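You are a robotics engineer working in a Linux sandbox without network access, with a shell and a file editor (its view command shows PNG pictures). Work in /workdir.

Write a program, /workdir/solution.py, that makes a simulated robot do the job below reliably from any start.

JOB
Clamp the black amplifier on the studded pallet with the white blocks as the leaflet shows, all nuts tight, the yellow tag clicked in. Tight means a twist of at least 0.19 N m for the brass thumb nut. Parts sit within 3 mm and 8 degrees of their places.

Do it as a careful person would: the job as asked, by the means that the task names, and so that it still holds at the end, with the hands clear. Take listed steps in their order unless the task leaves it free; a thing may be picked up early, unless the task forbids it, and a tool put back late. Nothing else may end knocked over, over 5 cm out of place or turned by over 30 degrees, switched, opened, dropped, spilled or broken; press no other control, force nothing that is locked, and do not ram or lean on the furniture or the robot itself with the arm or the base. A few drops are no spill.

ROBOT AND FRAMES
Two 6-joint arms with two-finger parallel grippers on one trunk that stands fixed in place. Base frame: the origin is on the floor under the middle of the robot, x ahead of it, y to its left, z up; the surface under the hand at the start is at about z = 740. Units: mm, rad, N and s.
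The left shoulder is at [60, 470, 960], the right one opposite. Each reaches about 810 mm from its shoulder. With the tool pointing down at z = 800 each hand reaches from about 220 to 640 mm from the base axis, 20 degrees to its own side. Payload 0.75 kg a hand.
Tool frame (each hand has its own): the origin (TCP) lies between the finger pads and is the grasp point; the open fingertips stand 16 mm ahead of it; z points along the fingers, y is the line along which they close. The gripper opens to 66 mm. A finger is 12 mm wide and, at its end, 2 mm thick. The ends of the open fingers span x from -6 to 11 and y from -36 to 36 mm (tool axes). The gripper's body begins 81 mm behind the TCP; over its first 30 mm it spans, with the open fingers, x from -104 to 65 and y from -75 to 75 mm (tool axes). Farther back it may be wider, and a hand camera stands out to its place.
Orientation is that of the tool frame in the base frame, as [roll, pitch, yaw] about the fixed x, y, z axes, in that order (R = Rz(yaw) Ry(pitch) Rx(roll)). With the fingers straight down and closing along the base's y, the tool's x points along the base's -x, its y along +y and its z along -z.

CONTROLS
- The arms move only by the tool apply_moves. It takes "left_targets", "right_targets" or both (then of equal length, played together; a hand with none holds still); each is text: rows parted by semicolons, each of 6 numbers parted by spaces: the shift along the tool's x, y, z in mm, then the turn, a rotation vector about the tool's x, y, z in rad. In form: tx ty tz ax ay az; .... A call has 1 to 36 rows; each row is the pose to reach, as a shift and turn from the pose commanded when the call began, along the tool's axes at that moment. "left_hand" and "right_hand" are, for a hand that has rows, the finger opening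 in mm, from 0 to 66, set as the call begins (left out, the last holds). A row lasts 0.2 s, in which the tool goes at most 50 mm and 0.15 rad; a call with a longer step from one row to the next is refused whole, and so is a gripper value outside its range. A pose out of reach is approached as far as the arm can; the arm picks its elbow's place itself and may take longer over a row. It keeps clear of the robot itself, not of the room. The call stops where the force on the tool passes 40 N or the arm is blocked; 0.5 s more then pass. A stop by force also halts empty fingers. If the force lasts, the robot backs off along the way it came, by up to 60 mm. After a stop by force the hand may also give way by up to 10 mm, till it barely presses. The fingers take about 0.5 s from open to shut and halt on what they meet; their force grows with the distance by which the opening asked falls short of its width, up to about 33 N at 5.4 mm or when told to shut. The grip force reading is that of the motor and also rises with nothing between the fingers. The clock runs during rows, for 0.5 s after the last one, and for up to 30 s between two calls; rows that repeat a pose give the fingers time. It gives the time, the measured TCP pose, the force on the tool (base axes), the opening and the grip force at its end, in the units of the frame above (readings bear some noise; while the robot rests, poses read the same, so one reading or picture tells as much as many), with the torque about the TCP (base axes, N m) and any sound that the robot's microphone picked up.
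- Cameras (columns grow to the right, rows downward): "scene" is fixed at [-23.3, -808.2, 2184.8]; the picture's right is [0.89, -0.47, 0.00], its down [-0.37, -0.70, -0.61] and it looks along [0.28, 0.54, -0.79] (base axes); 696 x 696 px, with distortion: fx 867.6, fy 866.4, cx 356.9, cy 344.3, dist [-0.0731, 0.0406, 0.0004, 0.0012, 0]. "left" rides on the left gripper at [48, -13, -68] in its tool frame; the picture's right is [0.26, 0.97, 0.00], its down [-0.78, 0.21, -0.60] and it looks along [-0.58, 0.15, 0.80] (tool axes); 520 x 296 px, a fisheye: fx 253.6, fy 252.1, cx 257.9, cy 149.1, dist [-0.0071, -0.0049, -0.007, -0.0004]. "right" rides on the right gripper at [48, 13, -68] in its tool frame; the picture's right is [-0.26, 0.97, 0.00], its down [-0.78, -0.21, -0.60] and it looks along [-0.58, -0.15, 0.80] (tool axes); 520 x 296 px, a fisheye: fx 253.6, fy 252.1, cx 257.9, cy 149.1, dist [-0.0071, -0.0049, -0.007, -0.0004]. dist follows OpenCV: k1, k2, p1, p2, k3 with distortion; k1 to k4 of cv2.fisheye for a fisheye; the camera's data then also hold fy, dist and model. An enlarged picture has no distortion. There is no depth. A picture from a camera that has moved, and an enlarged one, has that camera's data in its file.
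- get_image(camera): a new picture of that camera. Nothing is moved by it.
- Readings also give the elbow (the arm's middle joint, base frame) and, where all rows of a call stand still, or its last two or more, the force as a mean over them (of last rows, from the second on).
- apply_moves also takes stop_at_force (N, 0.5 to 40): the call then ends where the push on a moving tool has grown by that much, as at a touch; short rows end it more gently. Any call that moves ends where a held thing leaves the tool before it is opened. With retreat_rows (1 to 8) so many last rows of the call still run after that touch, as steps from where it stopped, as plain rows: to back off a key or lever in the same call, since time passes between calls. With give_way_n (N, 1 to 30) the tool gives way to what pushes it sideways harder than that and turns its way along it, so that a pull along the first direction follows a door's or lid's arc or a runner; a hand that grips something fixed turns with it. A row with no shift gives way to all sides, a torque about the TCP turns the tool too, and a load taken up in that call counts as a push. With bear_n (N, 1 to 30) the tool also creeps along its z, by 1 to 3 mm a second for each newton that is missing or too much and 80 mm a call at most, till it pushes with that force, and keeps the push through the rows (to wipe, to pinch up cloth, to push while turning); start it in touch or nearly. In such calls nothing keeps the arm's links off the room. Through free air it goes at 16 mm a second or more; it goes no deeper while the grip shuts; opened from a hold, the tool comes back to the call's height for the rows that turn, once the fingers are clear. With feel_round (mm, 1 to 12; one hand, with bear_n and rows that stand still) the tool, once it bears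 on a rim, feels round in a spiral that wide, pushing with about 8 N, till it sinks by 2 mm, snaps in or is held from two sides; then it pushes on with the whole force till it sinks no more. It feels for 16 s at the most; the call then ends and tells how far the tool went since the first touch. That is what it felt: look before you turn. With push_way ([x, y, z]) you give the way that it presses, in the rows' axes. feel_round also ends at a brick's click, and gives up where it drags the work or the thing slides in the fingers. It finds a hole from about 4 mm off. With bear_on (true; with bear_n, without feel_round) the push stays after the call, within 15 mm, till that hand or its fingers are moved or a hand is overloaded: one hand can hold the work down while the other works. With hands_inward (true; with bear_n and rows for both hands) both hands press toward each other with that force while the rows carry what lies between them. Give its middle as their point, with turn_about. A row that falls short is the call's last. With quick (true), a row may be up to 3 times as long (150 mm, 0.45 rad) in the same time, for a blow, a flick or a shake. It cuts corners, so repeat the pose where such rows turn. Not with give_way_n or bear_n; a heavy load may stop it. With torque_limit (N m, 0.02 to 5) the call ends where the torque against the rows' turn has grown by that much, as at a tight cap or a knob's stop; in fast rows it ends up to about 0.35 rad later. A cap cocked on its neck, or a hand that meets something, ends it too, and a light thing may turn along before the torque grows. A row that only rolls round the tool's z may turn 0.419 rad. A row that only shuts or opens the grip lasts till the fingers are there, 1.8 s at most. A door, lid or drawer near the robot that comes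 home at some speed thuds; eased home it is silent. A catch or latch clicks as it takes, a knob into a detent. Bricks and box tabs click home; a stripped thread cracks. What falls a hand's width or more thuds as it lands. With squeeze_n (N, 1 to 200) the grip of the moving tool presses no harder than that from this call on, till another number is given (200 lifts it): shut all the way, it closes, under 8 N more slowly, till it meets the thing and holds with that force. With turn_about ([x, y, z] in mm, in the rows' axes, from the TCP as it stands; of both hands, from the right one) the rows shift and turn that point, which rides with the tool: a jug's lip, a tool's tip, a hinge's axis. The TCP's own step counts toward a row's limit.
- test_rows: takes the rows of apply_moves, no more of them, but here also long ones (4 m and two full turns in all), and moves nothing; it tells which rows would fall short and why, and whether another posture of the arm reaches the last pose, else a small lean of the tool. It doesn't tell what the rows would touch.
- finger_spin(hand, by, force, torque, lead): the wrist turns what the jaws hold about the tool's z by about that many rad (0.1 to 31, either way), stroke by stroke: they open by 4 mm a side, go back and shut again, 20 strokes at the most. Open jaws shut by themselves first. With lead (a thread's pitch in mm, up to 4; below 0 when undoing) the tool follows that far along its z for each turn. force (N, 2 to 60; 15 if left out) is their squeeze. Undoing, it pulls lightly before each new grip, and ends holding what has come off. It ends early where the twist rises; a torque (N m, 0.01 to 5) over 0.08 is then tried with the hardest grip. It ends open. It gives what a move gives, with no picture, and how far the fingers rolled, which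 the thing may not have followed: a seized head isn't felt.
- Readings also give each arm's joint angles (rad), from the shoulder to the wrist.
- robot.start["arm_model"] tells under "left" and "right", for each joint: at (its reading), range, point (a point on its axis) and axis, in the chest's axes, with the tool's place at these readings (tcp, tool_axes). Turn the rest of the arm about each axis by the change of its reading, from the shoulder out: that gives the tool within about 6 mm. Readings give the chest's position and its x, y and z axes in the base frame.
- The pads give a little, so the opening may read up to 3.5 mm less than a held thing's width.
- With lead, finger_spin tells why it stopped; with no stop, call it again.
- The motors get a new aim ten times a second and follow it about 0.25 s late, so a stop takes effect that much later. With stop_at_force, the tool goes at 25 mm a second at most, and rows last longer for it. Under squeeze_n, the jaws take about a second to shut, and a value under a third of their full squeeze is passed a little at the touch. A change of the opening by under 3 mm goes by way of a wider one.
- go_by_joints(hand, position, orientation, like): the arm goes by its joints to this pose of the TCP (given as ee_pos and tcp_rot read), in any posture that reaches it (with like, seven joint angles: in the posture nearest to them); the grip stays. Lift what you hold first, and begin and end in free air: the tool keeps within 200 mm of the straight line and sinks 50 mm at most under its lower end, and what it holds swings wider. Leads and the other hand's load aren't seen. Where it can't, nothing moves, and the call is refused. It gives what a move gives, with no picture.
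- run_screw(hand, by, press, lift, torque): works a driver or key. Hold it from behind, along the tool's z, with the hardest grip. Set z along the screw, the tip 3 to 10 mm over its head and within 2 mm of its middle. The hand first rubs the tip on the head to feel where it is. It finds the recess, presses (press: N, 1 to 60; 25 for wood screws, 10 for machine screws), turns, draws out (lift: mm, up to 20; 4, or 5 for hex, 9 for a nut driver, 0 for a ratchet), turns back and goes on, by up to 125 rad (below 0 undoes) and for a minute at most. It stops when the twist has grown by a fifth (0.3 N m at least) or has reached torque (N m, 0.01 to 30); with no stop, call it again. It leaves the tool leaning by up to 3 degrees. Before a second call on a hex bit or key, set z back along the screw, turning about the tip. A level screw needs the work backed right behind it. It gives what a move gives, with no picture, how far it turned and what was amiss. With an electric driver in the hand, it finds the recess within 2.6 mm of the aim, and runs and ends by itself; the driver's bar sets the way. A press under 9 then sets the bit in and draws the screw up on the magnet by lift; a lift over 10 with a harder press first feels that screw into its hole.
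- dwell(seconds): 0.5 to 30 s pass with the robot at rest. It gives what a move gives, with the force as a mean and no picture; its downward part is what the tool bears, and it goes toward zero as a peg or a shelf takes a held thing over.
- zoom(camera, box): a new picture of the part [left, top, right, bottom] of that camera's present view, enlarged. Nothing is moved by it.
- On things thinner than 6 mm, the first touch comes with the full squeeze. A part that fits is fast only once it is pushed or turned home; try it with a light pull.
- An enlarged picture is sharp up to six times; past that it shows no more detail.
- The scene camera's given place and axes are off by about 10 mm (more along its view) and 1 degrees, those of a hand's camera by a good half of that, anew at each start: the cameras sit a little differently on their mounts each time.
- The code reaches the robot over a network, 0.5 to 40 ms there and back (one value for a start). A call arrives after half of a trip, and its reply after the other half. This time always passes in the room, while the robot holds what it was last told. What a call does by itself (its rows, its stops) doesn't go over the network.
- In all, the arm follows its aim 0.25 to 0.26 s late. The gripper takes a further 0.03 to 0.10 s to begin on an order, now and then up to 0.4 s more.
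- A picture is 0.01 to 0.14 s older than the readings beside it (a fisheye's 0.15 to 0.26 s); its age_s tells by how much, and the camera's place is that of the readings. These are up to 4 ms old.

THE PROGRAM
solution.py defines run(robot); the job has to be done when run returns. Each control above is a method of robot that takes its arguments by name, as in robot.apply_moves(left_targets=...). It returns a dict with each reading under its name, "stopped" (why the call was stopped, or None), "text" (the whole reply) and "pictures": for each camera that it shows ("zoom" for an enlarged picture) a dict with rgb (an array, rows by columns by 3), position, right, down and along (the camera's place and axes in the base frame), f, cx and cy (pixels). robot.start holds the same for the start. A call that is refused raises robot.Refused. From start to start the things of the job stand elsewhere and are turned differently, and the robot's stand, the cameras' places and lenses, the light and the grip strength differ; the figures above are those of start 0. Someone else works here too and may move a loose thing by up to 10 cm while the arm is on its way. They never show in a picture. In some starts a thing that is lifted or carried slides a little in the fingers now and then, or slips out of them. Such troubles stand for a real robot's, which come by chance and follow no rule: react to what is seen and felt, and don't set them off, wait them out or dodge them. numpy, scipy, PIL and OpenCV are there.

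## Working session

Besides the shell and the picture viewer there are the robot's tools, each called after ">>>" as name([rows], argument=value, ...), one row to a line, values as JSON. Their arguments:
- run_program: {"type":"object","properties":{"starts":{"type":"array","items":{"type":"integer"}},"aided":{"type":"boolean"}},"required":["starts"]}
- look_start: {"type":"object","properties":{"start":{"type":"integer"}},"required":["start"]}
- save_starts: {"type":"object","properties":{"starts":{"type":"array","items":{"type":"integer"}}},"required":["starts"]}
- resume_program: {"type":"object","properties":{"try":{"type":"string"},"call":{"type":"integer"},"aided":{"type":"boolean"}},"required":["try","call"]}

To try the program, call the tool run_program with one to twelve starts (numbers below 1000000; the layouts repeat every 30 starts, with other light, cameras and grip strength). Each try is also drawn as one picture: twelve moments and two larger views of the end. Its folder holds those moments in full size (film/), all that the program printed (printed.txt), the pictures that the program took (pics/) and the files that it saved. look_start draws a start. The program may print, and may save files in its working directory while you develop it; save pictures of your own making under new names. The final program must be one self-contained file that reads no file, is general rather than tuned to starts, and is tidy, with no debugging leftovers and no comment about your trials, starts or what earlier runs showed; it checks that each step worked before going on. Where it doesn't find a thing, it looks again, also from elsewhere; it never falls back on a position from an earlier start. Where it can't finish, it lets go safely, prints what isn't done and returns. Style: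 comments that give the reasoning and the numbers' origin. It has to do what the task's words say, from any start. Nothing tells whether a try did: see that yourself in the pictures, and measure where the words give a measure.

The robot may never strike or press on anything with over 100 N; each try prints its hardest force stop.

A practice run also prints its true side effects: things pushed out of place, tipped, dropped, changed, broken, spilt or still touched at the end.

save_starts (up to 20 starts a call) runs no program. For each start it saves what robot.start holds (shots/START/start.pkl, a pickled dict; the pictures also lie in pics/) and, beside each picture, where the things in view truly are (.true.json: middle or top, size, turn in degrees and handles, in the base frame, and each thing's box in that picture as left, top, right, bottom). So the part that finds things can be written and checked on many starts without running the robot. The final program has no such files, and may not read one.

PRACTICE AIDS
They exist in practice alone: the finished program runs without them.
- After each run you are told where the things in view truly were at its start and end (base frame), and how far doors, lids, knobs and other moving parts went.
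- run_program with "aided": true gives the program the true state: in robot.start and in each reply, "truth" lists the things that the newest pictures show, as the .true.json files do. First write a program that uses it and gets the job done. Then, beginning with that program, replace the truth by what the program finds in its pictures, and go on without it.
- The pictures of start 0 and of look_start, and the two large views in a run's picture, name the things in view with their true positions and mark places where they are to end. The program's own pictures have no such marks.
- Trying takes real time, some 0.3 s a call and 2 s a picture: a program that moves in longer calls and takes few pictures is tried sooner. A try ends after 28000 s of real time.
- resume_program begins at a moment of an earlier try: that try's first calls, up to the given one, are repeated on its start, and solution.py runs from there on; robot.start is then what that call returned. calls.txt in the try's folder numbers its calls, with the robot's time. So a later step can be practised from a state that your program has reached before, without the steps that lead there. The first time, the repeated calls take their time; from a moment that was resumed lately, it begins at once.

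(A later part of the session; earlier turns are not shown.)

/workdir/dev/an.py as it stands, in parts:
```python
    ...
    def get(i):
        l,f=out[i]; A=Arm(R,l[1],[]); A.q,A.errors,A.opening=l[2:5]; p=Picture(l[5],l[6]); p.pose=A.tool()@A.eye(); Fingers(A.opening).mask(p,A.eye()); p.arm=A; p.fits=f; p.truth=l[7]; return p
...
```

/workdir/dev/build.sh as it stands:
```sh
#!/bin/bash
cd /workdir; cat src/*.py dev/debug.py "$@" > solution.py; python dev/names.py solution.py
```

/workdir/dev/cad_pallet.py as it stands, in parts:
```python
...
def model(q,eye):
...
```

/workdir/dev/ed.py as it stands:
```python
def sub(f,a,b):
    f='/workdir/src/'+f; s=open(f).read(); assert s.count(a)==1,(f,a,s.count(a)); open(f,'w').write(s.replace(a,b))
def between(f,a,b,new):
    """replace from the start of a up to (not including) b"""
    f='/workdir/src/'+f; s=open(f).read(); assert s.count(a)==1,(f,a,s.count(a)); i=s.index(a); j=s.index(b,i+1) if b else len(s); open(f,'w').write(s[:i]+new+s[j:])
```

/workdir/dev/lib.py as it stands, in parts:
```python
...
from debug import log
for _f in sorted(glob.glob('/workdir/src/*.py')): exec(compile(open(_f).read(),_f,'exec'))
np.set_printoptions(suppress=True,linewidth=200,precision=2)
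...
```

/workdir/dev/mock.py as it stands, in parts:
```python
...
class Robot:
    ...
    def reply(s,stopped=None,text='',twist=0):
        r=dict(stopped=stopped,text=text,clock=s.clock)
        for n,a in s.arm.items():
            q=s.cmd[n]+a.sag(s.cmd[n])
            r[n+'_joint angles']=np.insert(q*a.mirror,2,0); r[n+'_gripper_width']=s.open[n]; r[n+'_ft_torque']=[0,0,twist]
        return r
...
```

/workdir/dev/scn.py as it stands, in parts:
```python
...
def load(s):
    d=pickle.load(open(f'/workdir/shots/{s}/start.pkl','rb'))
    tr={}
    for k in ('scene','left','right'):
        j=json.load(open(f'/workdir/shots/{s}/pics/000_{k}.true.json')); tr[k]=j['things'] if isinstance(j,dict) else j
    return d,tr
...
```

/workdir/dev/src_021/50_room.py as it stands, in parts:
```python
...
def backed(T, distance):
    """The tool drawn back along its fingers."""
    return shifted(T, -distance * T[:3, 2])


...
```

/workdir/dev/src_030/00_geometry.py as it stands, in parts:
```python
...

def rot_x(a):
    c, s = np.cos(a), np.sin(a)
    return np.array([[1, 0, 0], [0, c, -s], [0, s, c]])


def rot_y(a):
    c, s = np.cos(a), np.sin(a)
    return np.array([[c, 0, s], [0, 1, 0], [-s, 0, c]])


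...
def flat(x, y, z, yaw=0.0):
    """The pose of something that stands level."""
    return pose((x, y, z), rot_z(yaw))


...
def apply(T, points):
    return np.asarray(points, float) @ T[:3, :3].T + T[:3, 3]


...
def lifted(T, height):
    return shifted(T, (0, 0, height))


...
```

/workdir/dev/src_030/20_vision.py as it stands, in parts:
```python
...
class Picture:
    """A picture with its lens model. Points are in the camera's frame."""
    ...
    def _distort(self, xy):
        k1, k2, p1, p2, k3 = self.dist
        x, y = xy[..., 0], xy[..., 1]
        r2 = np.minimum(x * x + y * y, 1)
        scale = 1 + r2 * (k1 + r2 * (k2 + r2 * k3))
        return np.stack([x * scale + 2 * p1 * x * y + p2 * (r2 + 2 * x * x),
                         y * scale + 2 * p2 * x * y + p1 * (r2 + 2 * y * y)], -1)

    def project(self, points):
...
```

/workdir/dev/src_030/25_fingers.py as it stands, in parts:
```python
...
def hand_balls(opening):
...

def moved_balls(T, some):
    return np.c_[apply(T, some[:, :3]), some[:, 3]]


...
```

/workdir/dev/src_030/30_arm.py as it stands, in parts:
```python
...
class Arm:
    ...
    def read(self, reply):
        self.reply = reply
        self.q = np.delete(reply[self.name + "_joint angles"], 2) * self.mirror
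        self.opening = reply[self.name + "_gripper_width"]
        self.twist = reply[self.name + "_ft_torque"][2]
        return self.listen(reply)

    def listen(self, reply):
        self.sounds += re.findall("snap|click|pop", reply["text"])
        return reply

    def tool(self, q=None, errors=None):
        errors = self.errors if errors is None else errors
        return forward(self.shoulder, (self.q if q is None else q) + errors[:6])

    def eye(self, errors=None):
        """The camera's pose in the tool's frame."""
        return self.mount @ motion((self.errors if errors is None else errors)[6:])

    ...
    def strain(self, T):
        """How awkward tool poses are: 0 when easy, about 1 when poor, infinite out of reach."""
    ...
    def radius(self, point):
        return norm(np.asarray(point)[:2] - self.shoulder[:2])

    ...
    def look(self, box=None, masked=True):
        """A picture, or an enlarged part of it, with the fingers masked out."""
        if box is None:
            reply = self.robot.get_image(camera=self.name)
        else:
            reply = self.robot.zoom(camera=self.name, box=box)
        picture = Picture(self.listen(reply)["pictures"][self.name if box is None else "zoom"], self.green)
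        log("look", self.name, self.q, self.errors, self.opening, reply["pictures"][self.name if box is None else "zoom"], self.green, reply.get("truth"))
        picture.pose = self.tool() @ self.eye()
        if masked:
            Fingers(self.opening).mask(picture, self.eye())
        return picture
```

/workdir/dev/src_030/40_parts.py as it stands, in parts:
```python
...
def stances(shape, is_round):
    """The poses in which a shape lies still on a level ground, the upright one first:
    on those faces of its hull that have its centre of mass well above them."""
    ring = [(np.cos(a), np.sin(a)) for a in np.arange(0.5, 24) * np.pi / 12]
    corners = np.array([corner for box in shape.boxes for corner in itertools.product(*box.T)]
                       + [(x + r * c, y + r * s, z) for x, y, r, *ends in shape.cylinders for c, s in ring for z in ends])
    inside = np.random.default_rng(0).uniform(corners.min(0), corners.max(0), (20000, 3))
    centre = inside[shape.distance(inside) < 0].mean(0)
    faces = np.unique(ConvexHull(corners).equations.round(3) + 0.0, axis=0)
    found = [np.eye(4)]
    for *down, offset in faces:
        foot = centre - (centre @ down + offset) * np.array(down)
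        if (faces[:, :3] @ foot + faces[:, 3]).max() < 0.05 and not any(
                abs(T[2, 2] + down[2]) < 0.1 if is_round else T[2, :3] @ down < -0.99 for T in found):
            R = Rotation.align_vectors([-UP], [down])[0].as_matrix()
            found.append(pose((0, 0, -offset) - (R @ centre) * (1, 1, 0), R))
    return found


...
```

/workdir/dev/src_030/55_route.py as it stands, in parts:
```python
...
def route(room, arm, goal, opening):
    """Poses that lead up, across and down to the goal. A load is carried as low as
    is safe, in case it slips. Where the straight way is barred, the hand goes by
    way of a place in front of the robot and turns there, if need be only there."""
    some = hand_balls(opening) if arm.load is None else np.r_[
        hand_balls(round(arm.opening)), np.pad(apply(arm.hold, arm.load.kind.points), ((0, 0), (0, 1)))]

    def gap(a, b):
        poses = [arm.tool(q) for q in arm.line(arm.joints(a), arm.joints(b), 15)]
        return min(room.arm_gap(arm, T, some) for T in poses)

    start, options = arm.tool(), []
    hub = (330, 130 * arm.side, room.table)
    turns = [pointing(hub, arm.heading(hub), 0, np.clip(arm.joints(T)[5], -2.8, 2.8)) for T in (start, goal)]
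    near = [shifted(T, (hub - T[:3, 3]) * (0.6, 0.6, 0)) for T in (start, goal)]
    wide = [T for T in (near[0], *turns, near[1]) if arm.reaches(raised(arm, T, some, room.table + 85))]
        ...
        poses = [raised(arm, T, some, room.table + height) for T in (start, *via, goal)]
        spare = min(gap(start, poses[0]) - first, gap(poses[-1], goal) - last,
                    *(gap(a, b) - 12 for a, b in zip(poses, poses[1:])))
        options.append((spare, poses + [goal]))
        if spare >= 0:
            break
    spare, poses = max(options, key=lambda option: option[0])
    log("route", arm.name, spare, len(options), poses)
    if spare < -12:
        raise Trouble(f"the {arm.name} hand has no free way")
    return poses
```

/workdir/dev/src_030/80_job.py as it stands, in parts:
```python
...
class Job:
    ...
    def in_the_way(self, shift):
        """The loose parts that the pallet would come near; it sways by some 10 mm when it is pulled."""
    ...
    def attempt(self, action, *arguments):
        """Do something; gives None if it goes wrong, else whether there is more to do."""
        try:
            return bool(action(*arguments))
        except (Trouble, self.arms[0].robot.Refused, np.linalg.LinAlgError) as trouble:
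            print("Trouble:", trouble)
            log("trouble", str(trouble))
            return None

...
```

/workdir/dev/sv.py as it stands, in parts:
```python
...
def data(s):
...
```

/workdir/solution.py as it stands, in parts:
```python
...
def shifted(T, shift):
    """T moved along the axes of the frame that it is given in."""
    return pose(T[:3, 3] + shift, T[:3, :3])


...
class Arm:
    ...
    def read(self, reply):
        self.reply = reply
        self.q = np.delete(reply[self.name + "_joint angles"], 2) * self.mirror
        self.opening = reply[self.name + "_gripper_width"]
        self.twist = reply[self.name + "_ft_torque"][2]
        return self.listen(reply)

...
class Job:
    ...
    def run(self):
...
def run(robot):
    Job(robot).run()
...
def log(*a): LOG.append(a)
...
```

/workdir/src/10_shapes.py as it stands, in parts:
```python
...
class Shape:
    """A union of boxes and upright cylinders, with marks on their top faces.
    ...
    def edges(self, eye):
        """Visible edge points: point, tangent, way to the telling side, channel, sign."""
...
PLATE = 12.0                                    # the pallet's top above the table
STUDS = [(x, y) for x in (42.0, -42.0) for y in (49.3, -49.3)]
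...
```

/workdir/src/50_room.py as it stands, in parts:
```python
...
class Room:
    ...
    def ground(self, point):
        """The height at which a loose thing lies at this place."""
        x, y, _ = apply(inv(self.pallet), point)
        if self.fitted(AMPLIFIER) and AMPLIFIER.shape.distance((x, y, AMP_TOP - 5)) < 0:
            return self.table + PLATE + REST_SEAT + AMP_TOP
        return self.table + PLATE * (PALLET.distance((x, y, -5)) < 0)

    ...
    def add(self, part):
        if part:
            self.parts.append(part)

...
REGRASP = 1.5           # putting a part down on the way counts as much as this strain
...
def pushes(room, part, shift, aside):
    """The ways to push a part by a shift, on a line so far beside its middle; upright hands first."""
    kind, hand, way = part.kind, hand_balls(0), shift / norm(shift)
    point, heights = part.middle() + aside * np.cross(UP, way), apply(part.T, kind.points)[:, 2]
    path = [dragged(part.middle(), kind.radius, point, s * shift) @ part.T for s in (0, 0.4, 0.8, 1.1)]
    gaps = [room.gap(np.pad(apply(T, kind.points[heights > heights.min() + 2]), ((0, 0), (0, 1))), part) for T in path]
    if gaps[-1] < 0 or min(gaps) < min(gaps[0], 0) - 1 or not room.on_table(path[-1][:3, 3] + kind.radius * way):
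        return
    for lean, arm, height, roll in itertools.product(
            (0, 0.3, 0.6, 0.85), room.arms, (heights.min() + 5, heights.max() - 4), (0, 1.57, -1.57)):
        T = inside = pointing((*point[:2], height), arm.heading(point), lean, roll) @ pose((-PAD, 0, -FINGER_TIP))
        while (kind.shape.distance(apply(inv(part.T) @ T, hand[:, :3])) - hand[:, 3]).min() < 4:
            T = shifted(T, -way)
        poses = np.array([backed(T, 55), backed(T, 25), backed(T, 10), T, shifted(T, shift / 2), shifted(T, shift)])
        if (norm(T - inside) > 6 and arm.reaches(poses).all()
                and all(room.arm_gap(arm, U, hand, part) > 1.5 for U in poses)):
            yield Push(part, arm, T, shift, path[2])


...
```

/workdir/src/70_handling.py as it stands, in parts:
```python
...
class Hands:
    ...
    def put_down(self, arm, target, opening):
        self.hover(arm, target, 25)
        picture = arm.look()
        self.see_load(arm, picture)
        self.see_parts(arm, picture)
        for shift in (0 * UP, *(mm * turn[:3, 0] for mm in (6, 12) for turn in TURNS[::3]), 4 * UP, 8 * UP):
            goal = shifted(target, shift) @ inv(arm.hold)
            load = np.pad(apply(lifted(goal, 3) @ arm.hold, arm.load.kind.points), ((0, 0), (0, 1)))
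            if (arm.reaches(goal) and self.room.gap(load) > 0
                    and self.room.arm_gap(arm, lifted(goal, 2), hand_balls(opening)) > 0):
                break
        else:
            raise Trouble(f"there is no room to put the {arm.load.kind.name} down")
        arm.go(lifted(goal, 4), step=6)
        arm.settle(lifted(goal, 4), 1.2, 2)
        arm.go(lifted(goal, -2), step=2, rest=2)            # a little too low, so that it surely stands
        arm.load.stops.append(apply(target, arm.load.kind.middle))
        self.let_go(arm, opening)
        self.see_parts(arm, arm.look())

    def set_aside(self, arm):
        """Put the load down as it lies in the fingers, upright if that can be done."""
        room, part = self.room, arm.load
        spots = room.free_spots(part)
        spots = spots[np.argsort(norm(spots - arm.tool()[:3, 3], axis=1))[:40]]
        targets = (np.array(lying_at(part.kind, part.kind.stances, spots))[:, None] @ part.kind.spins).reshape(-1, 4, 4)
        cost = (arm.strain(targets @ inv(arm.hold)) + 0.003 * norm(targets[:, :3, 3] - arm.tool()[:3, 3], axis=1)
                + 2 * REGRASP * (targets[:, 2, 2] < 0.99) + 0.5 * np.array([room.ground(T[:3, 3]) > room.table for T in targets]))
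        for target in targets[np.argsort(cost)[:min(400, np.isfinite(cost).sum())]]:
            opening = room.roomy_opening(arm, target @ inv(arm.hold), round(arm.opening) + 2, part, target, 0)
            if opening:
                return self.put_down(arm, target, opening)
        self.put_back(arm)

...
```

```bash
cd /workdir/dev; cat > /tmp/e.py <<'EOF'
from ed import *
sub('55_route.py','''    if spare < -12:''','''    if spare < min(first, 0) - 12:''')
sub('50_room.py','''        poses = np.array([backed(T, 55), backed(T, 25), backed(T, 10), T, shifted(T, shift / 2), shifted(T, shift)])
''','''        poses = np.array([backed(shifted(T, s * shift), back) for s in (0, 0.5, 1) for back in (0, 10, 25, 55)])
''')
EOF
PYTHONPATH=. python /tmp/e.py; cat > final.py <<'EOF'
import glob,re,subprocess
parts=[]
for f in sorted(glob.glob('/workdir/src/*.py')):
    lines=[l.rstrip() for l in open(f).read().split('\n') if not re.match(r'\s*(log\(|if self.home is not None: log\(|if max\(arm.reply\["clock"\])',l)]
    parts.append('\n'.join(lines).strip('\n'))
s='\n\n\n'.join(parts)+'\n'
s=re.sub(r'\n{4,}','\n\n\n',s)
assert 'log(' not in s.replace('np.log(',''), 'log left'
compile(s,'solution.py','exec'); open('/workdir/solution.py','w').write(s)
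print(len(s.split('\n')),'lines'); subprocess.run(['python','/workdir/dev/names.py','/workdir/solution.py','x'])
EOF
python final.py; cd ..; sed -n 1,100p src/10_shapes.py; sed -n 1,94p src/20_vision.py; cat src/35_calibration.py
```

```text
once: ['rot_x']
stored only: {'reply'}
unused in edges {'eye'}
long lines [201, 924, 1048, 1111, 1877, 2152, 2173]
2283 lines
# ---------------------------------------------------------------------------
# Shapes: solids for sight lines and clearance, and edges for pose fitting.
# ---------------------------------------------------------------------------

LIGHT, YELLOW = 0, 1        # the two picture channels in which edges are sought
UP = np.array([0.0, 0.0, 1.0])


class Shape:
    """A union of boxes and upright cylinders, with marks on their top faces.

    outline is (channel, sign): how the thing differs from what lies behind it.
    """

    def __init__(self, boxes=(), cylinders=(), outline=(LIGHT, 1), pitch=2.0):
        self.boxes = np.array(boxes, float).reshape(-1, 2, 3)           # low, high corner
        self.cylinders = np.array(cylinders, float).reshape(-1, 5)      # x, y, r, low z, high z
        self.outline, self.pitch = outline, pitch
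        # No point of it is farther from its origin than this.
        self.extent = max([norm(abs(box).max(0)) for box in self.boxes]
                          + [np.hypot(np.hypot(x, y) + r, high) for x, y, r, _, high in self.cylinders])
        # A row: point, the normals of the two faces that meet there, mark, outline sign.
        self.samples = np.zeros((0, 11))
        self.sides = []

    def _add(self, points, first, second, mark, sign=None):
        rows = np.full((len(points), 11), float(self.outline[1] if sign is None else sign))
        rows[:, :3], rows[:, 3:6], rows[:, 6:9], rows[:, 9] = points, first, second, mark
        if not mark:
            # Where two solids join flush there is no edge to be seen.
            aside = 0.3 * (rows[:, 3:6] - rows[:, 6:9])
            rows = rows[(self.distance(points + aside) > 0.1) & (self.distance(points - aside) > 0.1)]
        self.samples = np.vstack([self.samples, rows])

    def line(self, a, b, first, second, mark=0):
        a, b = np.array(a, float), np.array(b, float)
        count = max(2, int(norm(b - a) / self.pitch))
        self._add(a + np.outer((np.arange(count) + 0.5) / count, b - a), first, second, mark)

    def circle(self, centre, radius, face=UP, mark=0, sign=None, arc=(0, 2 * np.pi)):
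        """mark is 1 where the inside is lighter, -1 where it is darker, 2 where it may be either."""
        count = max(12, int(radius * (arc[1] - arc[0]) / min(self.pitch, 3)))
        angle = arc[0] + (arc[1] - arc[0]) * (np.arange(count) + 0.5) / count
        outward = np.c_[np.cos(angle), np.sin(angle), 0 * angle]
        self._add(np.array(centre) + radius * outward, face, outward, mark, sign)

    def rectangle(self, x0, x1, y0, y1, z, mark, sides=(0, 1, 2, 3)):
        corners = [(x0, y0, z), (x1, y0, z), (x1, y1, z), (x0, y1, z), (x0, y0, z)]
        outward = [(0, -1, 0), (1, 0, 0), (0, 1, 0), (-1, 0, 0)]
        for i in sides:
            self.line(corners[i], corners[i + 1], UP, outward[i], mark)

    def box_edges(self, box, top_only=False):
        axes = np.eye(3)
        for (i, j, k), (s, t) in itertools.product([(2, 0, 1), (2, 1, 0), (0, 1, 2)],
                                                   itertools.product((0, 1), repeat=2)):
            if top_only and (i != 2 or s == 0):
                continue
            a = np.zeros(3)
            a[i], a[j], a[k] = box[s][i], box[t][j], box[0][k] + 0.8     # corners are rounded
            b = a.copy()
            b[k] = box[1][k] - 0.8
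            self.line(a, b, axes[i] * (2 * s - 1), axes[j] * (2 * t - 1))

    def distance(self, points):
        """Signed distance of the points from the nearest solid."""
        points = np.asarray(points, float)
        best = np.full(points.shape[:-1], 1e6)
        for low, high in self.boxes:
            d = np.maximum(low - points, points - high)
            best = np.minimum(best, norm(np.maximum(d, 0), axis=-1) + np.minimum(d.max(-1), 0))
        for x, y, r, low, high in self.cylinders:
            a = np.hypot(points[..., 0] - x, points[..., 1] - y) - r
            b = np.maximum(low - points[..., 2], points[..., 2] - high)
            best = np.minimum(best, np.hypot(np.maximum(a, 0), np.maximum(b, 0))
                              + np.minimum(np.maximum(a, b), 0))
        return best

    def hides(self, points, eye, grow=-0.15):
        """Which of the points lie behind a solid (grown by so much) as seen from eye."""
        ray = eye - points
        ray[abs(ray) < 1e-9] = 1e-9
        hidden = np.zeros(len(points), bool)
        for low, high in self.boxes:
            a, b = (low - grow - points) / ray, (high + grow - points) / ray
            hidden |= np.maximum(np.minimum(a, b).max(1), 0) < np.minimum(np.maximum(a, b).min(1), 1)
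        length2 = (ray[:, :2] ** 2).sum(1)
        for x, y, r, low, high in self.cylinders:
            off = points[:, :2] - (x, y)
            middle = -(off * ray[:, :2]).sum(1) / length2
            half = np.sqrt(np.maximum(middle ** 2 - ((off ** 2).sum(1) - (r + grow) ** 2) / length2, 0))
            a, b = (low - grow - points[:, 2]) / ray[:, 2], (high + grow - points[:, 2]) / ray[:, 2]
            hidden |= (np.maximum(np.maximum(middle - half, np.minimum(a, b)), 0)
                       < np.minimum(np.minimum(middle + half, np.maximum(a, b)), 1))
        return hidden

    def edges(self, eye):
        """Visible edge points: point, tangent, way to the telling side, channel, sign."""
        point, first, second, signs = np.split(self.samples, [3, 6, 9], axis=1)
        mark, sign = signs.T
# ---------------------------------------------------------------------------
# Pictures, and fitting a shape's edges to them.
# ---------------------------------------------------------------------------

def sample(image, pixels):
    """Bilinear values of an image at an n x m array of pixels."""
    return cv2.remap(image, pixels.astype(np.float32), None, cv2.INTER_LINEAR,
                     borderMode=cv2.BORDER_REPLICATE)


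class Picture:
    """A picture with its lens model. Points are in the camera's frame."""

    def __init__(self, data, green=None):
        self.rgb, self.green = np.asarray(data["rgb"]), green           # green: the table's colour
        self.size = np.array(self.rgb.shape[1::-1])
        self.focal = np.array([data["f"], data.get("fy", data["f"])])
        self.centre = np.array([data["cx"], data["cy"]])
        self.lens = data.get("model")
        self.dist = np.array(data.get("dist", ()), float)
        axes = np.array([data["right"], data["down"], data["along"]]).T
        self.pose = pose(data["position"], Rotation.from_matrix(axes).as_matrix())
        # Square roots of the colours: shadows then count less and noise is even.
        r, g, b = np.sqrt(self.rgb.astype(np.float32)).transpose(2, 0, 1)
        self.channels = cv2.GaussianBlur(np.dstack([(r + g + b) / 3, (r + g) / 2 - b]), (0, 0), 0.6)
        # Where the picture shows the room; a fisheye has black corners.
        self.open = np.ones(self.rgb.shape[:2], np.uint8)
        if self.lens == "fisheye":
            rays = self.rays(np.dstack(np.meshgrid(*map(np.arange, self.size))))
            self.open[rays[..., 2] < np.cos(1.0)] = 0
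        self._gradients = {}

    def _bend(self, angle):
        return angle * (1 + sum(k * angle ** (2 * i + 2) for i, k in enumerate(self.dist)))

    def _distort(self, xy):
        k1, k2, p1, p2, k3 = self.dist
        x, y = xy[..., 0], xy[..., 1]
        r2 = np.minimum(x * x + y * y, 1)
        scale = 1 + r2 * (k1 + r2 * (k2 + r2 * k3))
        return np.stack([x * scale + 2 * p1 * x * y + p2 * (r2 + 2 * x * x),
                         y * scale + 2 * p2 * x * y + p1 * (r2 + 2 * y * y)], -1)

    def project(self, points):
        if self.lens == "fisheye":
            radius = norm(points[..., :2], axis=-1) + 1e-9
            angle = np.arctan2(radius, points[..., 2])
            bent = self._bend(np.minimum(angle, 1.3)) + np.maximum(angle - 1.3, 0)
            xy = points[..., :2] * (bent / radius)[..., None]
        else:
            xy = points[..., :2] / np.maximum(points[..., 2:], 1e-3)
            if self.lens:
                xy = self._distort(xy)
        return xy * self.focal + self.centre

    def rays(self, pixels):
        seen = (np.asarray(pixels, float) - self.centre) / self.focal
        if self.lens == "fisheye":
            radius = norm(seen, axis=-1) + 1e-9
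            angle = radius.copy()
            for _ in range(4):
                angle += radius - self._bend(np.minimum(angle, 1.3))
            return np.concatenate([seen * (np.sin(angle) / radius)[..., None], np.cos(angle)[..., None]], -1)
        xy = seen.copy()
        for _ in range(4 if self.lens else 0):
            xy += seen - self._distort(xy)
        rays = np.concatenate([xy, np.ones_like(xy[..., :1])], -1)
        return rays / norm(rays, axis=-1)[..., None]

    def shows(self, pixels, margin=3):
        inside = ((pixels > margin) & (pixels < self.size - 1 - margin)).all(-1)
        index = np.clip(np.rint(pixels), 0, self.size - 1).astype(int)
        return inside & (self.open[index[..., 1], index[..., 0]] > 0)

    def gradients(self, blur):
        """Both channels' slopes along x and y, scaled to the height of a step."""
        if blur not in self._gradients:
            image = cv2.GaussianBlur(self.channels, (0, 0), blur)
            dy, dx = np.gradient(image, axis=(0, 1))
            self._gradients[blur] = np.dstack([dx, dy]) * np.float32(2.5 * np.hypot(blur, 0.9))
        return self._gradients[blur]


class Fit:
    """A shape's pose in the camera's frame, its covariance, and how well it matches."""

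    def __init__(self, T, covariance, matched, visible):
        self.T, self.covariance, self.matched, self.visible = T, covariance, matched, visible
        self.share = matched / max(visible, 1)
        self.merit = matched - 1.5 * (visible - matched)    # for choosing between stances
        # Mostly over 0.8 of the edges match where the thing is, and under 0.5 elsewhere.
        self.good, self.sure = (self.share > limit and matched > 25 for limit in (0.62, 0.78))


# ---------------------------------------------------------------------------
# Calibration. The hands truly lie up to 6 degrees from where they are read.
# Joint offsets and a misplaced camera explain that, and views of the pallet
# and of the fingers tell both.
# ---------------------------------------------------------------------------

TABLE = 740.0
PALLET, CLOSE_UP = pallet_shape(), [130, 10, 410, 290]


def solve(residuals, x, rounds=4):
    """Gauss-Newton; gives the solution and its covariance."""
    for _ in range(rounds):
        r = residuals(x)
        J = np.array([residuals(x + step) - r for step in 1e-5 * np.eye(len(x))]).T / 1e-5
        covariance = inv(J.T @ J)
        x = x - covariance @ J.T @ r
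    return x, covariance


def whitener(covariance):
    return inv(np.linalg.cholesky(covariance))


class Calibration:
    """The unknowns are both arms' errors and the pallet's x, y, z and yaw."""

    def __init__(self, arms, pallet):
        self.arms, self.views = arms, []
        self.x = self.first = np.r_[np.zeros(24), pallet[:3, 3], yaw_of(pallet)]
        arm = np.r_[np.full(6, 2 * DEG), np.full(3, 3.0), np.full(3, 0.7 * DEG)]
        self.deviation = np.r_[arm, arm, 25, 25, 1.5, 4 * DEG]
        self.covariance = np.diag(self.deviation ** 2)

    def predict(self, x, arm, q):
        """The pallet (or, without joints, the tool) in the frame of the arm's camera."""
        errors = x[:24].reshape(2, 12)[self.arms.index(arm)]
        if q is None:
            return inv(arm.eye(errors))
        return inv(arm.tool(q, errors) @ arm.eye(errors)) @ flat(*x[24:])

    def residuals(self, x):
        parts = [W @ step_of(back @ self.predict(x, arm, q)) for arm, q, back, W in self.views]
        # A view that fits far worse than it should counts less and less.
        return np.concatenate([(x - self.first) / self.deviation]
                              + [r / (1 + r @ r / 40) ** 0.25 for r in parts])

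    def add(self, arm, q, fit, slack):
        self.views.append((arm, q, inv(fit.T), whitener(fit.covariance + carried(inv(fit.T), slack))))
        self.x, self.covariance = solve(self.residuals, self.x)
        for arm, errors in zip(self.arms, self.x[:24].reshape(2, 12)):
            arm.errors = errors

    def doubt(self, arm):
        """Covariance of the pallet's pose as the arm's camera will see it."""
        back = inv(self.predict(self.x, arm, arm.q))
        J = np.array([step_of(back @ self.predict(self.x + step, arm, arm.q))
                      for step in 1e-5 * np.eye(len(self.x))]).T / 1e-5
        return J @ self.covariance @ J.T

    def view_pallet(self, arm):
        picture = arm.look()
        fit = locate(picture, PALLET, self.predict(self.x, arm, arm.q), 2 * self.doubt(arm) + spread(1.5, 0.4))
        good = fit.share > 0.6 and fit.matched > 60
        if good:
            self.add(arm, arm.q, fit, spread(0.4, 0.1))
        log("calview", arm.name, fit.matched, fit.visible)
        return good

    def view_fingers(self, arm):
        picture = arm.look(CLOSE_UP, masked=False)
        fit = locate(picture, Fingers(arm.opening), inv(arm.mount), carried(arm.mount, spread(3, 1)))
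        if fit.share > 0.7:
            self.add(arm, None, fit, spread(0.2, 0.1))
        log("calfinger", arm.name, fit.matched, fit.visible)
        return fit.share > 0.7

    def tour(self, arm):
        """Views from above the pallet in which each joint takes different angles; gives how many were good."""
        before = len(self.views)
        for along, height, turn, lean, roll in ((-150, 220, 0, 0, 0), (-60, 110, 0, 0, 0), (-30, 100, 0, 0, 1.3),
                                                (0, 100, 0, 0, 2.5), (0, 100, 0.9, 0.4, 0), (20, 100, 0, 0.5, 0),
                                                (0, 100, -0.9, 0.4, 0), (0, 100, 0, 0, -2.5), (-30, 100, 0, 0, -1.3),
                                                (-170, 100, 0, 0, 0)):
            pallet = flat(*self.x[24:])
            heading = arm.heading(pallet[:3, 3])
            for radius in np.arange(arm.radius(pallet[:3, 3]) + along, 200, -10):
                place = arm.shoulder + radius * rot_z(heading)[:, 0]
                T = pointing((*place[:2], TABLE + PLATE + height), heading + turn, lean, roll)
                if arm.reaches(shifted(T, 15 * rot_z(heading)[:, 0])):
                    arm.go(T, rest=2)
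                    if along == -60:
                        self.view_fingers(arm)
                    self.view_pallet(arm)
                    break
        return len(self.views) - before
```

```bash
cd /workdir/dev; for n in 201 924 1048 1111 1877 2152 2173; do sed -n "${n}p" ../solution.py; done; grep -n "Picture(" ../src/*.py an.py an2.py idset.py mock.py lay.py lib.py; cat lib.py; cat names.py
```

```text
        keep = np.where(mark != 0, facing1 > 0.15, np.where(crease, np.minimum(facing1, facing2) > 0.1, front1 | front2))
                       + [(x + r * c, y + r * s, z) for x, y, r, *ends in shape.cylinders for c, s in ring for z in ends])
        self.brink = Shape([[(-900, -900, -1), (12, 900, PLATE + 1)]]), flat(front, 0, self.table)     # before its front
            if patch.kind.colour in colours and all(norm(patch.place - other) > 12 + patch.kind.radius for other in known):
                + 2 * REGRASP * (targets[:, 2, 2] < 0.99) + 0.5 * np.array([room.ground(T[:3, 3]) > room.table for T in targets]))
        return max(min(arm.radius(stud) for arm in self.arms) for stud in apply(pallet, np.pad(STUDS, ((0, 0), (0, 1)))))
                    options.append((norm(shift) + 40 * len(self.in_the_way(shift)) + 3 * max(0, 355 - pallet[0, 3]), shift))
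../src/30_arm.py:221:        picture = Picture(self.listen(reply)["pictures"][self.name if box is None else "zoom"], self.green)
an.py:38:        l,f=out[i]; A=Arm(R,l[1],[]); A.q,A.errors,A.opening=l[2:5]; p=Picture(l[5],l[6]); p.pose=A.tool()@A.eye(); Fingers(A.opening).mask(p,A.eye()); p.arm=A; p.fits=f; p.truth=l[7]; return p
import os,glob,pickle,json,sys,time
os.environ['OMP_NUM_THREADS']='1'; os.environ['OPENBLAS_NUM_THREADS']='1'
from debug import log
for _f in sorted(glob.glob('/workdir/src/*.py')): exec(compile(open(_f).read(),_f,'exec'))
np.set_printoptions(suppress=True,linewidth=200,precision=2)
def draw(pic,items,scale=2):
    im=cv2.resize(pic.rgb[:,:,::-1],None,fx=scale,fy=scale,interpolation=cv2.INTER_CUBIC)
    for it in items:
        shape,T=it[:2]; scr=it[2] if len(it)>2 else ()
        px,n,_,ch,sg=edge_pixels(pic,shape,T,scr)
        for p,c,s in zip(px,ch,sg): cv2.circle(im,tuple(np.int32(((p+.5)*scale-.5)*16)),16,[(0,0,255),(255,0,255)][c] if s else (0,200,0),-1,cv2.LINE_AA,4)
    return im
def grid(ims,n,f='/workdir/dev/a.png'):
    h=max(i.shape[0] for i in ims); w=max(i.shape[1] for i in ims)
    ims=[np.pad(i,((0,h-i.shape[0]),(0,w-i.shape[1]),(0,0))) for i in ims]
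    while len(ims)%n: ims.append(np.zeros_like(ims[0]))
    cv2.imwrite(f,np.vstack([np.hstack(ims[i:i+n]) for i in range(0,len(ims),n)]))
def last(k=-1): return sorted(glob.glob('/workdir/runs/*'))[k]
def scatter(x,y,c=None,xl=None,yl=None,title='',size=(400,300),dy=5):
    x,y=np.asarray(x,float),np.asarray(y,float); W,H=size; im=np.full((H,W,3),255,np.uint8)
    xl=xl or (x.min(),x.max()+1e-9); yl=yl or (y.min(),y.max()+1e-9)
    X=lambda v:int(10+(v-xl[0])/(xl[1]-xl[0])*(W-20)); Y=lambda v:int(H-10-(v-yl[0])/(yl[1]-yl[0])*(H-20))
    for v in np.arange(np.ceil(yl[0]/dy)*dy,yl[1],dy):
        cv2.line(im,(0,Y(v)),(W,Y(v)),(90,90,90) if abs(v)<1e-9 else (220,220,220),1); cv2.putText(im,f'{v:g}',(0,Y(v)),0,.35,(0,0,0))
    cols=np.random.default_rng(3).integers(0,220,(64,3))
    for i in range(len(x)): cv2.circle(im,(X(x[i]),Y(y[i])),2,cols[int(c[i])%64 if c is not None else 0].tolist(),-1)
    cv2.putText(im,f'{title} x {xl[0]:.2f}..{xl[1]:.2f}',(30,12),0,.45,(0,0,0)); return im
# undefined globals, unused globals / methods, unused locals
import ast,builtins,symtable,sys,re
f=sys.argv[1]; src=open(f).read(); top=symtable.symtable(src,f,'exec')
defined={s.get_name() for s in top.get_symbols() if s.is_assigned() or s.is_imported() or s.is_namespace()}|set(dir(builtins))
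def walk(t):
    for s in t.get_symbols():
        if s.is_referenced() and (s.is_global() or t is top) and s.get_name() not in defined: print('UNDEFINED',s.get_name(),t.get_name())
    for c in t.get_children(): walk(c)
walk(top)
if len(sys.argv)>2:
    words=re.findall(r'\w+',src)
    tree=ast.parse(src)
    names={n.name for n in ast.walk(tree) if isinstance(n,(ast.FunctionDef,ast.ClassDef))}|(defined-set(dir(builtins)))|{n.attr for n in ast.walk(tree) if isinstance(n,ast.Attribute) and isinstance(n.ctx,ast.Store)}
    print('once:',[n for n in names if words.count(n)==1])
    loads={n.attr for n in ast.walk(tree) if isinstance(n,ast.Attribute) and isinstance(n.ctx,ast.Load)}
    print('stored only:',{n.attr for n in ast.walk(tree) if isinstance(n,ast.Attribute) and isinstance(n.ctx,ast.Store)}-loads)
    for fn in ast.walk(tree):
        if isinstance(fn,ast.FunctionDef):
            st={n.id for n in ast.walk(fn) if isinstance(n,ast.Name) and isinstance(n.ctx,ast.Store)}|{a.arg for a in fn.args.args}
            ld={n.id for n in ast.walk(fn) if isinstance(n,ast.Name) and isinstance(n.ctx,ast.Load)}
            if st-ld-{'_','self'}: print('unused in',fn.name,st-ld-{'_','self'})
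    print('long lines',[i+1 for i,l in enumerate(src.split('\n')) if len(l)>120])
```

```bash
cd /workdir/dev; cat > /tmp/e.py <<'EOF'
from ed import *
between('00_geometry.py','def rot_x(a):','def rot_y(a):','')
sub('10_shapes.py','''        keep = np.where(mark != 0, facing1 > 0.15, np.where(crease, np.minimum(facing1, facing2) > 0.1, front1 | front2))
''','''        keep = np.where(mark != 0, facing1 > 0.15,
                        np.where(crease, np.minimum(facing1, facing2) > 0.1, front1 | front2))
''')
sub('40_parts.py','''    corners = np.array([corner for box in shape.boxes for corner in itertools.product(*box.T)]
                       + [(x + r * c, y + r * s, z) for x, y, r, *ends in shape.cylinders for c, s in ring for z in ends])
''','''    rims = [(x + r * c, y + r * s, z) for x, y, r, *ends in shape.cylinders for c, s in ring for z in ends]
    corners = np.array([corner for box in shape.boxes for corner in itertools.product(*box.T)] + rims)
''')
sub('50_room.py','''        self.brink = Shape([[(-900, -900, -1), (12, 900, PLATE + 1)]]), flat(front, 0, self.table)     # before its front
''','''        # The brink is all that juts out before the table's front.
        self.brink = Shape([[(-900, -900, -1), (12, 900, PLATE + 1)]]), flat(front, 0, self.table)
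''')
sub('50_room.py','''            if patch.kind.colour in colours and all(norm(patch.place - other) > 12 + patch.kind.radius for other in known):
''','''            is_new = all(norm(patch.place - other) > 12 + patch.kind.radius for other in known)
            if is_new and patch.kind.colour in colours:
''')
sub('70_handling.py','''        cost = (arm.strain(targets @ inv(arm.hold)) + 0.003 * norm(targets[:, :3, 3] - arm.tool()[:3, 3], axis=1)
                + 2 * REGRASP * (targets[:, 2, 2] < 0.99) + 0.5 * np.array([room.ground(T[:3, 3]) > room.table for T in targets]))
''','''        on_pallet = np.array([room.ground(T[:3, 3]) > room.table for T in targets])
        cost = (arm.strain(targets @ inv(arm.hold)) + 0.003 * norm(targets[:, :3, 3] - arm.tool()[:3, 3], axis=1)
                + 2 * REGRASP * (targets[:, 2, 2] < 0.99) + 0.5 * on_pallet)
''')
sub('80_job.py','''        return max(min(arm.radius(stud) for arm in self.arms) for stud in apply(pallet, np.pad(STUDS, ((0, 0), (0, 1)))))
''','''        return max(min(arm.radius(apply(pallet, (x, y, 0))) for arm in self.arms) for x, y in STUDS)
''')
sub('80_job.py','''                    options.append((norm(shift) + 40 * len(self.in_the_way(shift)) + 3 * max(0, 355 - pallet[0, 3]), shift))
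''','''                    cost = norm(shift) + 40 * len(self.in_the_way(shift)) + 3 * max(0, 355 - pallet[0, 3])
                    options.append((cost, shift))
''')
sub('25_fingers.py','''def moved_balls(T, some):''','''def as_balls(points):
    return np.pad(points, ((0, 0), (0, 1)))


def moved_balls(T, some):''')
sub('25_fingers.py','''    def edges(self, eye):
        """Their outline, in the form of Shape.edges."""''','''    def edges(self, _eye):
        """Their outline as the hand's own camera sees it, in the form of Shape.edges."""''')
sub('55_route.py','''    some = hand_balls(opening) if arm.load is None else np.r_[
        hand_balls(round(arm.opening)), np.pad(apply(arm.hold, arm.load.kind.points), ((0, 0), (0, 1)))]
''','''    some = hand_balls(opening)
    if arm.load:
        some = np.r_[hand_balls(round(arm.opening)), as_balls(apply(arm.hold, arm.load.kind.points))]
''')
sub('70_handling.py','''np.pad(apply(lifted(goal, 3) @ arm.hold, arm.load.kind.points), ((0, 0), (0, 1)))''','''as_balls(apply(lifted(goal, 3) @ arm.hold, arm.load.kind.points))''')
sub('50_room.py','''np.pad(apply(T, kind.points[heights > heights.min() + 2]), ((0, 0), (0, 1)))''','''as_balls(apply(T, kind.points[heights > heights.min() + 2]))''')
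between('20_vision.py','    """A picture with its lens model.','        # Square roots of the colours','''    """A picture from a hand's fisheye, or an enlarged part of it, which has no distortion.
    Points are in the camera's frame."""

    def __init__(self, data, T, green):
        self.rgb, self.pose, self.green = np.asarray(data["rgb"]), T, green         # green: the table's colour
        self.size = np.array(self.rgb.shape[1::-1])
        self.focal = np.array([data["f"], data.get("fy", data["f"])])
        self.centre = np.array([data["cx"], data["cy"]])
        self.is_fisheye, self.dist = data.get("model") == "fisheye", data.get("dist")
''')
between('20_vision.py','    def _distort(self, xy):','    def project(','')
s=open('/workdir/src/20_vision.py').read().replace('self.lens == "fisheye"','self.is_fisheye'); open('/workdir/src/20_vision.py','w').write(s)
sub('20_vision.py','''            if self.lens:
                xy = self._distort(xy)
''','')
sub('20_vision.py','''        xy = seen.copy()
        for _ in range(4 if self.lens else 0):
            xy += seen - self._distort(xy)
        rays = np.concatenate([xy, np.ones_like(xy[..., :1])], -1)
''','''        rays = np.concatenate([seen, np.ones_like(seen[..., :1])], -1)
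''')
between('30_arm.py','''        picture = Picture(self.listen''','''        if masked:''','''        data = self.listen(reply)["pictures"][self.name if box is None else "zoom"]
        picture = Picture(data, self.tool() @ self.eye(), self.green)
        log("look", self.name, self.q, self.errors, self.opening, data, self.green, reply.get("truth"))
''')
sub('30_arm.py','''        self.reply = reply
''','''        log("reply", setattr(self, "reply", reply))
''')
sub('80_job.py','''        except (Trouble, self.arms[0].robot.Refused, np.linalg.LinAlgError) as trouble:
''','''        # The last three may come of a degenerate patch or fit; a new look clears that up.
        except (Trouble, self.arms[0].robot.Refused, ValueError, ArithmeticError, cv2.error) as trouble:
''')
s=open('an.py').read().replace("p=Picture(l[5],l[6]); p.pose=A.tool()@A.eye();","p=Picture(l[5],A.tool()@A.eye(),l[6]); p.lens=p.is_fisheye or None;"); open('an.py','w').write(s)
EOF
PYTHONPATH=. python /tmp/e.py; grep -n "\.lens\|Picture(" ../src/*.py; python final.py; timeout 300 python mock.py 3 14 | cut -c1-200; python an.py pic 030_start181 166 174; python - <<'EOF'
import pickle
L=pickle.load(open('/workdir/runs/030_start181/log.pkl','rb'))
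seen=set()
for l in L:
    if l[0]=='look':
        k=(l[5].get('model'),tuple(sorted(l[5])))
        if k not in seen: seen.add(k); print(k,l[5].get('dist'))
EOF
```

```text
../src/30_arm.py:222:        picture = Picture(data, self.tool() @ self.eye(), self.green)
once: []
stored only: set()
unused in edges {'_eye'}
long lines []
2273 lines
3 26s clock 1496 rL8/8 rL0/0> rL8/8> rL15/15> rR15/15 aL22/22 bR0/0 bR15/15> bL8/8 nR0/0 T nR0/0 T nR8/8 T nR0/0 T tR15/15 []
14 21s clock 1572 D[-35, -20]-2 rL0/0 rL0/0> rR0/0 aL38/38> aL15/15 bR0/0 bR30/30> bL8/8 nR0/0 T nR0/0 T nR0/0 T nR45/45> nL15/15 T tL0/0> tR15/15 D[35, 21]-2 []
('fisheye', ('age_s', 'along', 'cx', 'cy', 'dist', 'down', 'f', 'fy', 'model', 'position', 'rgb', 'right')) [-0.0071 -0.0049 -0.007  -0.0004]
(None, ('age_s', 'along', 'cx', 'cy', 'down', 'f', 'position', 'rgb', 'right')) None
```

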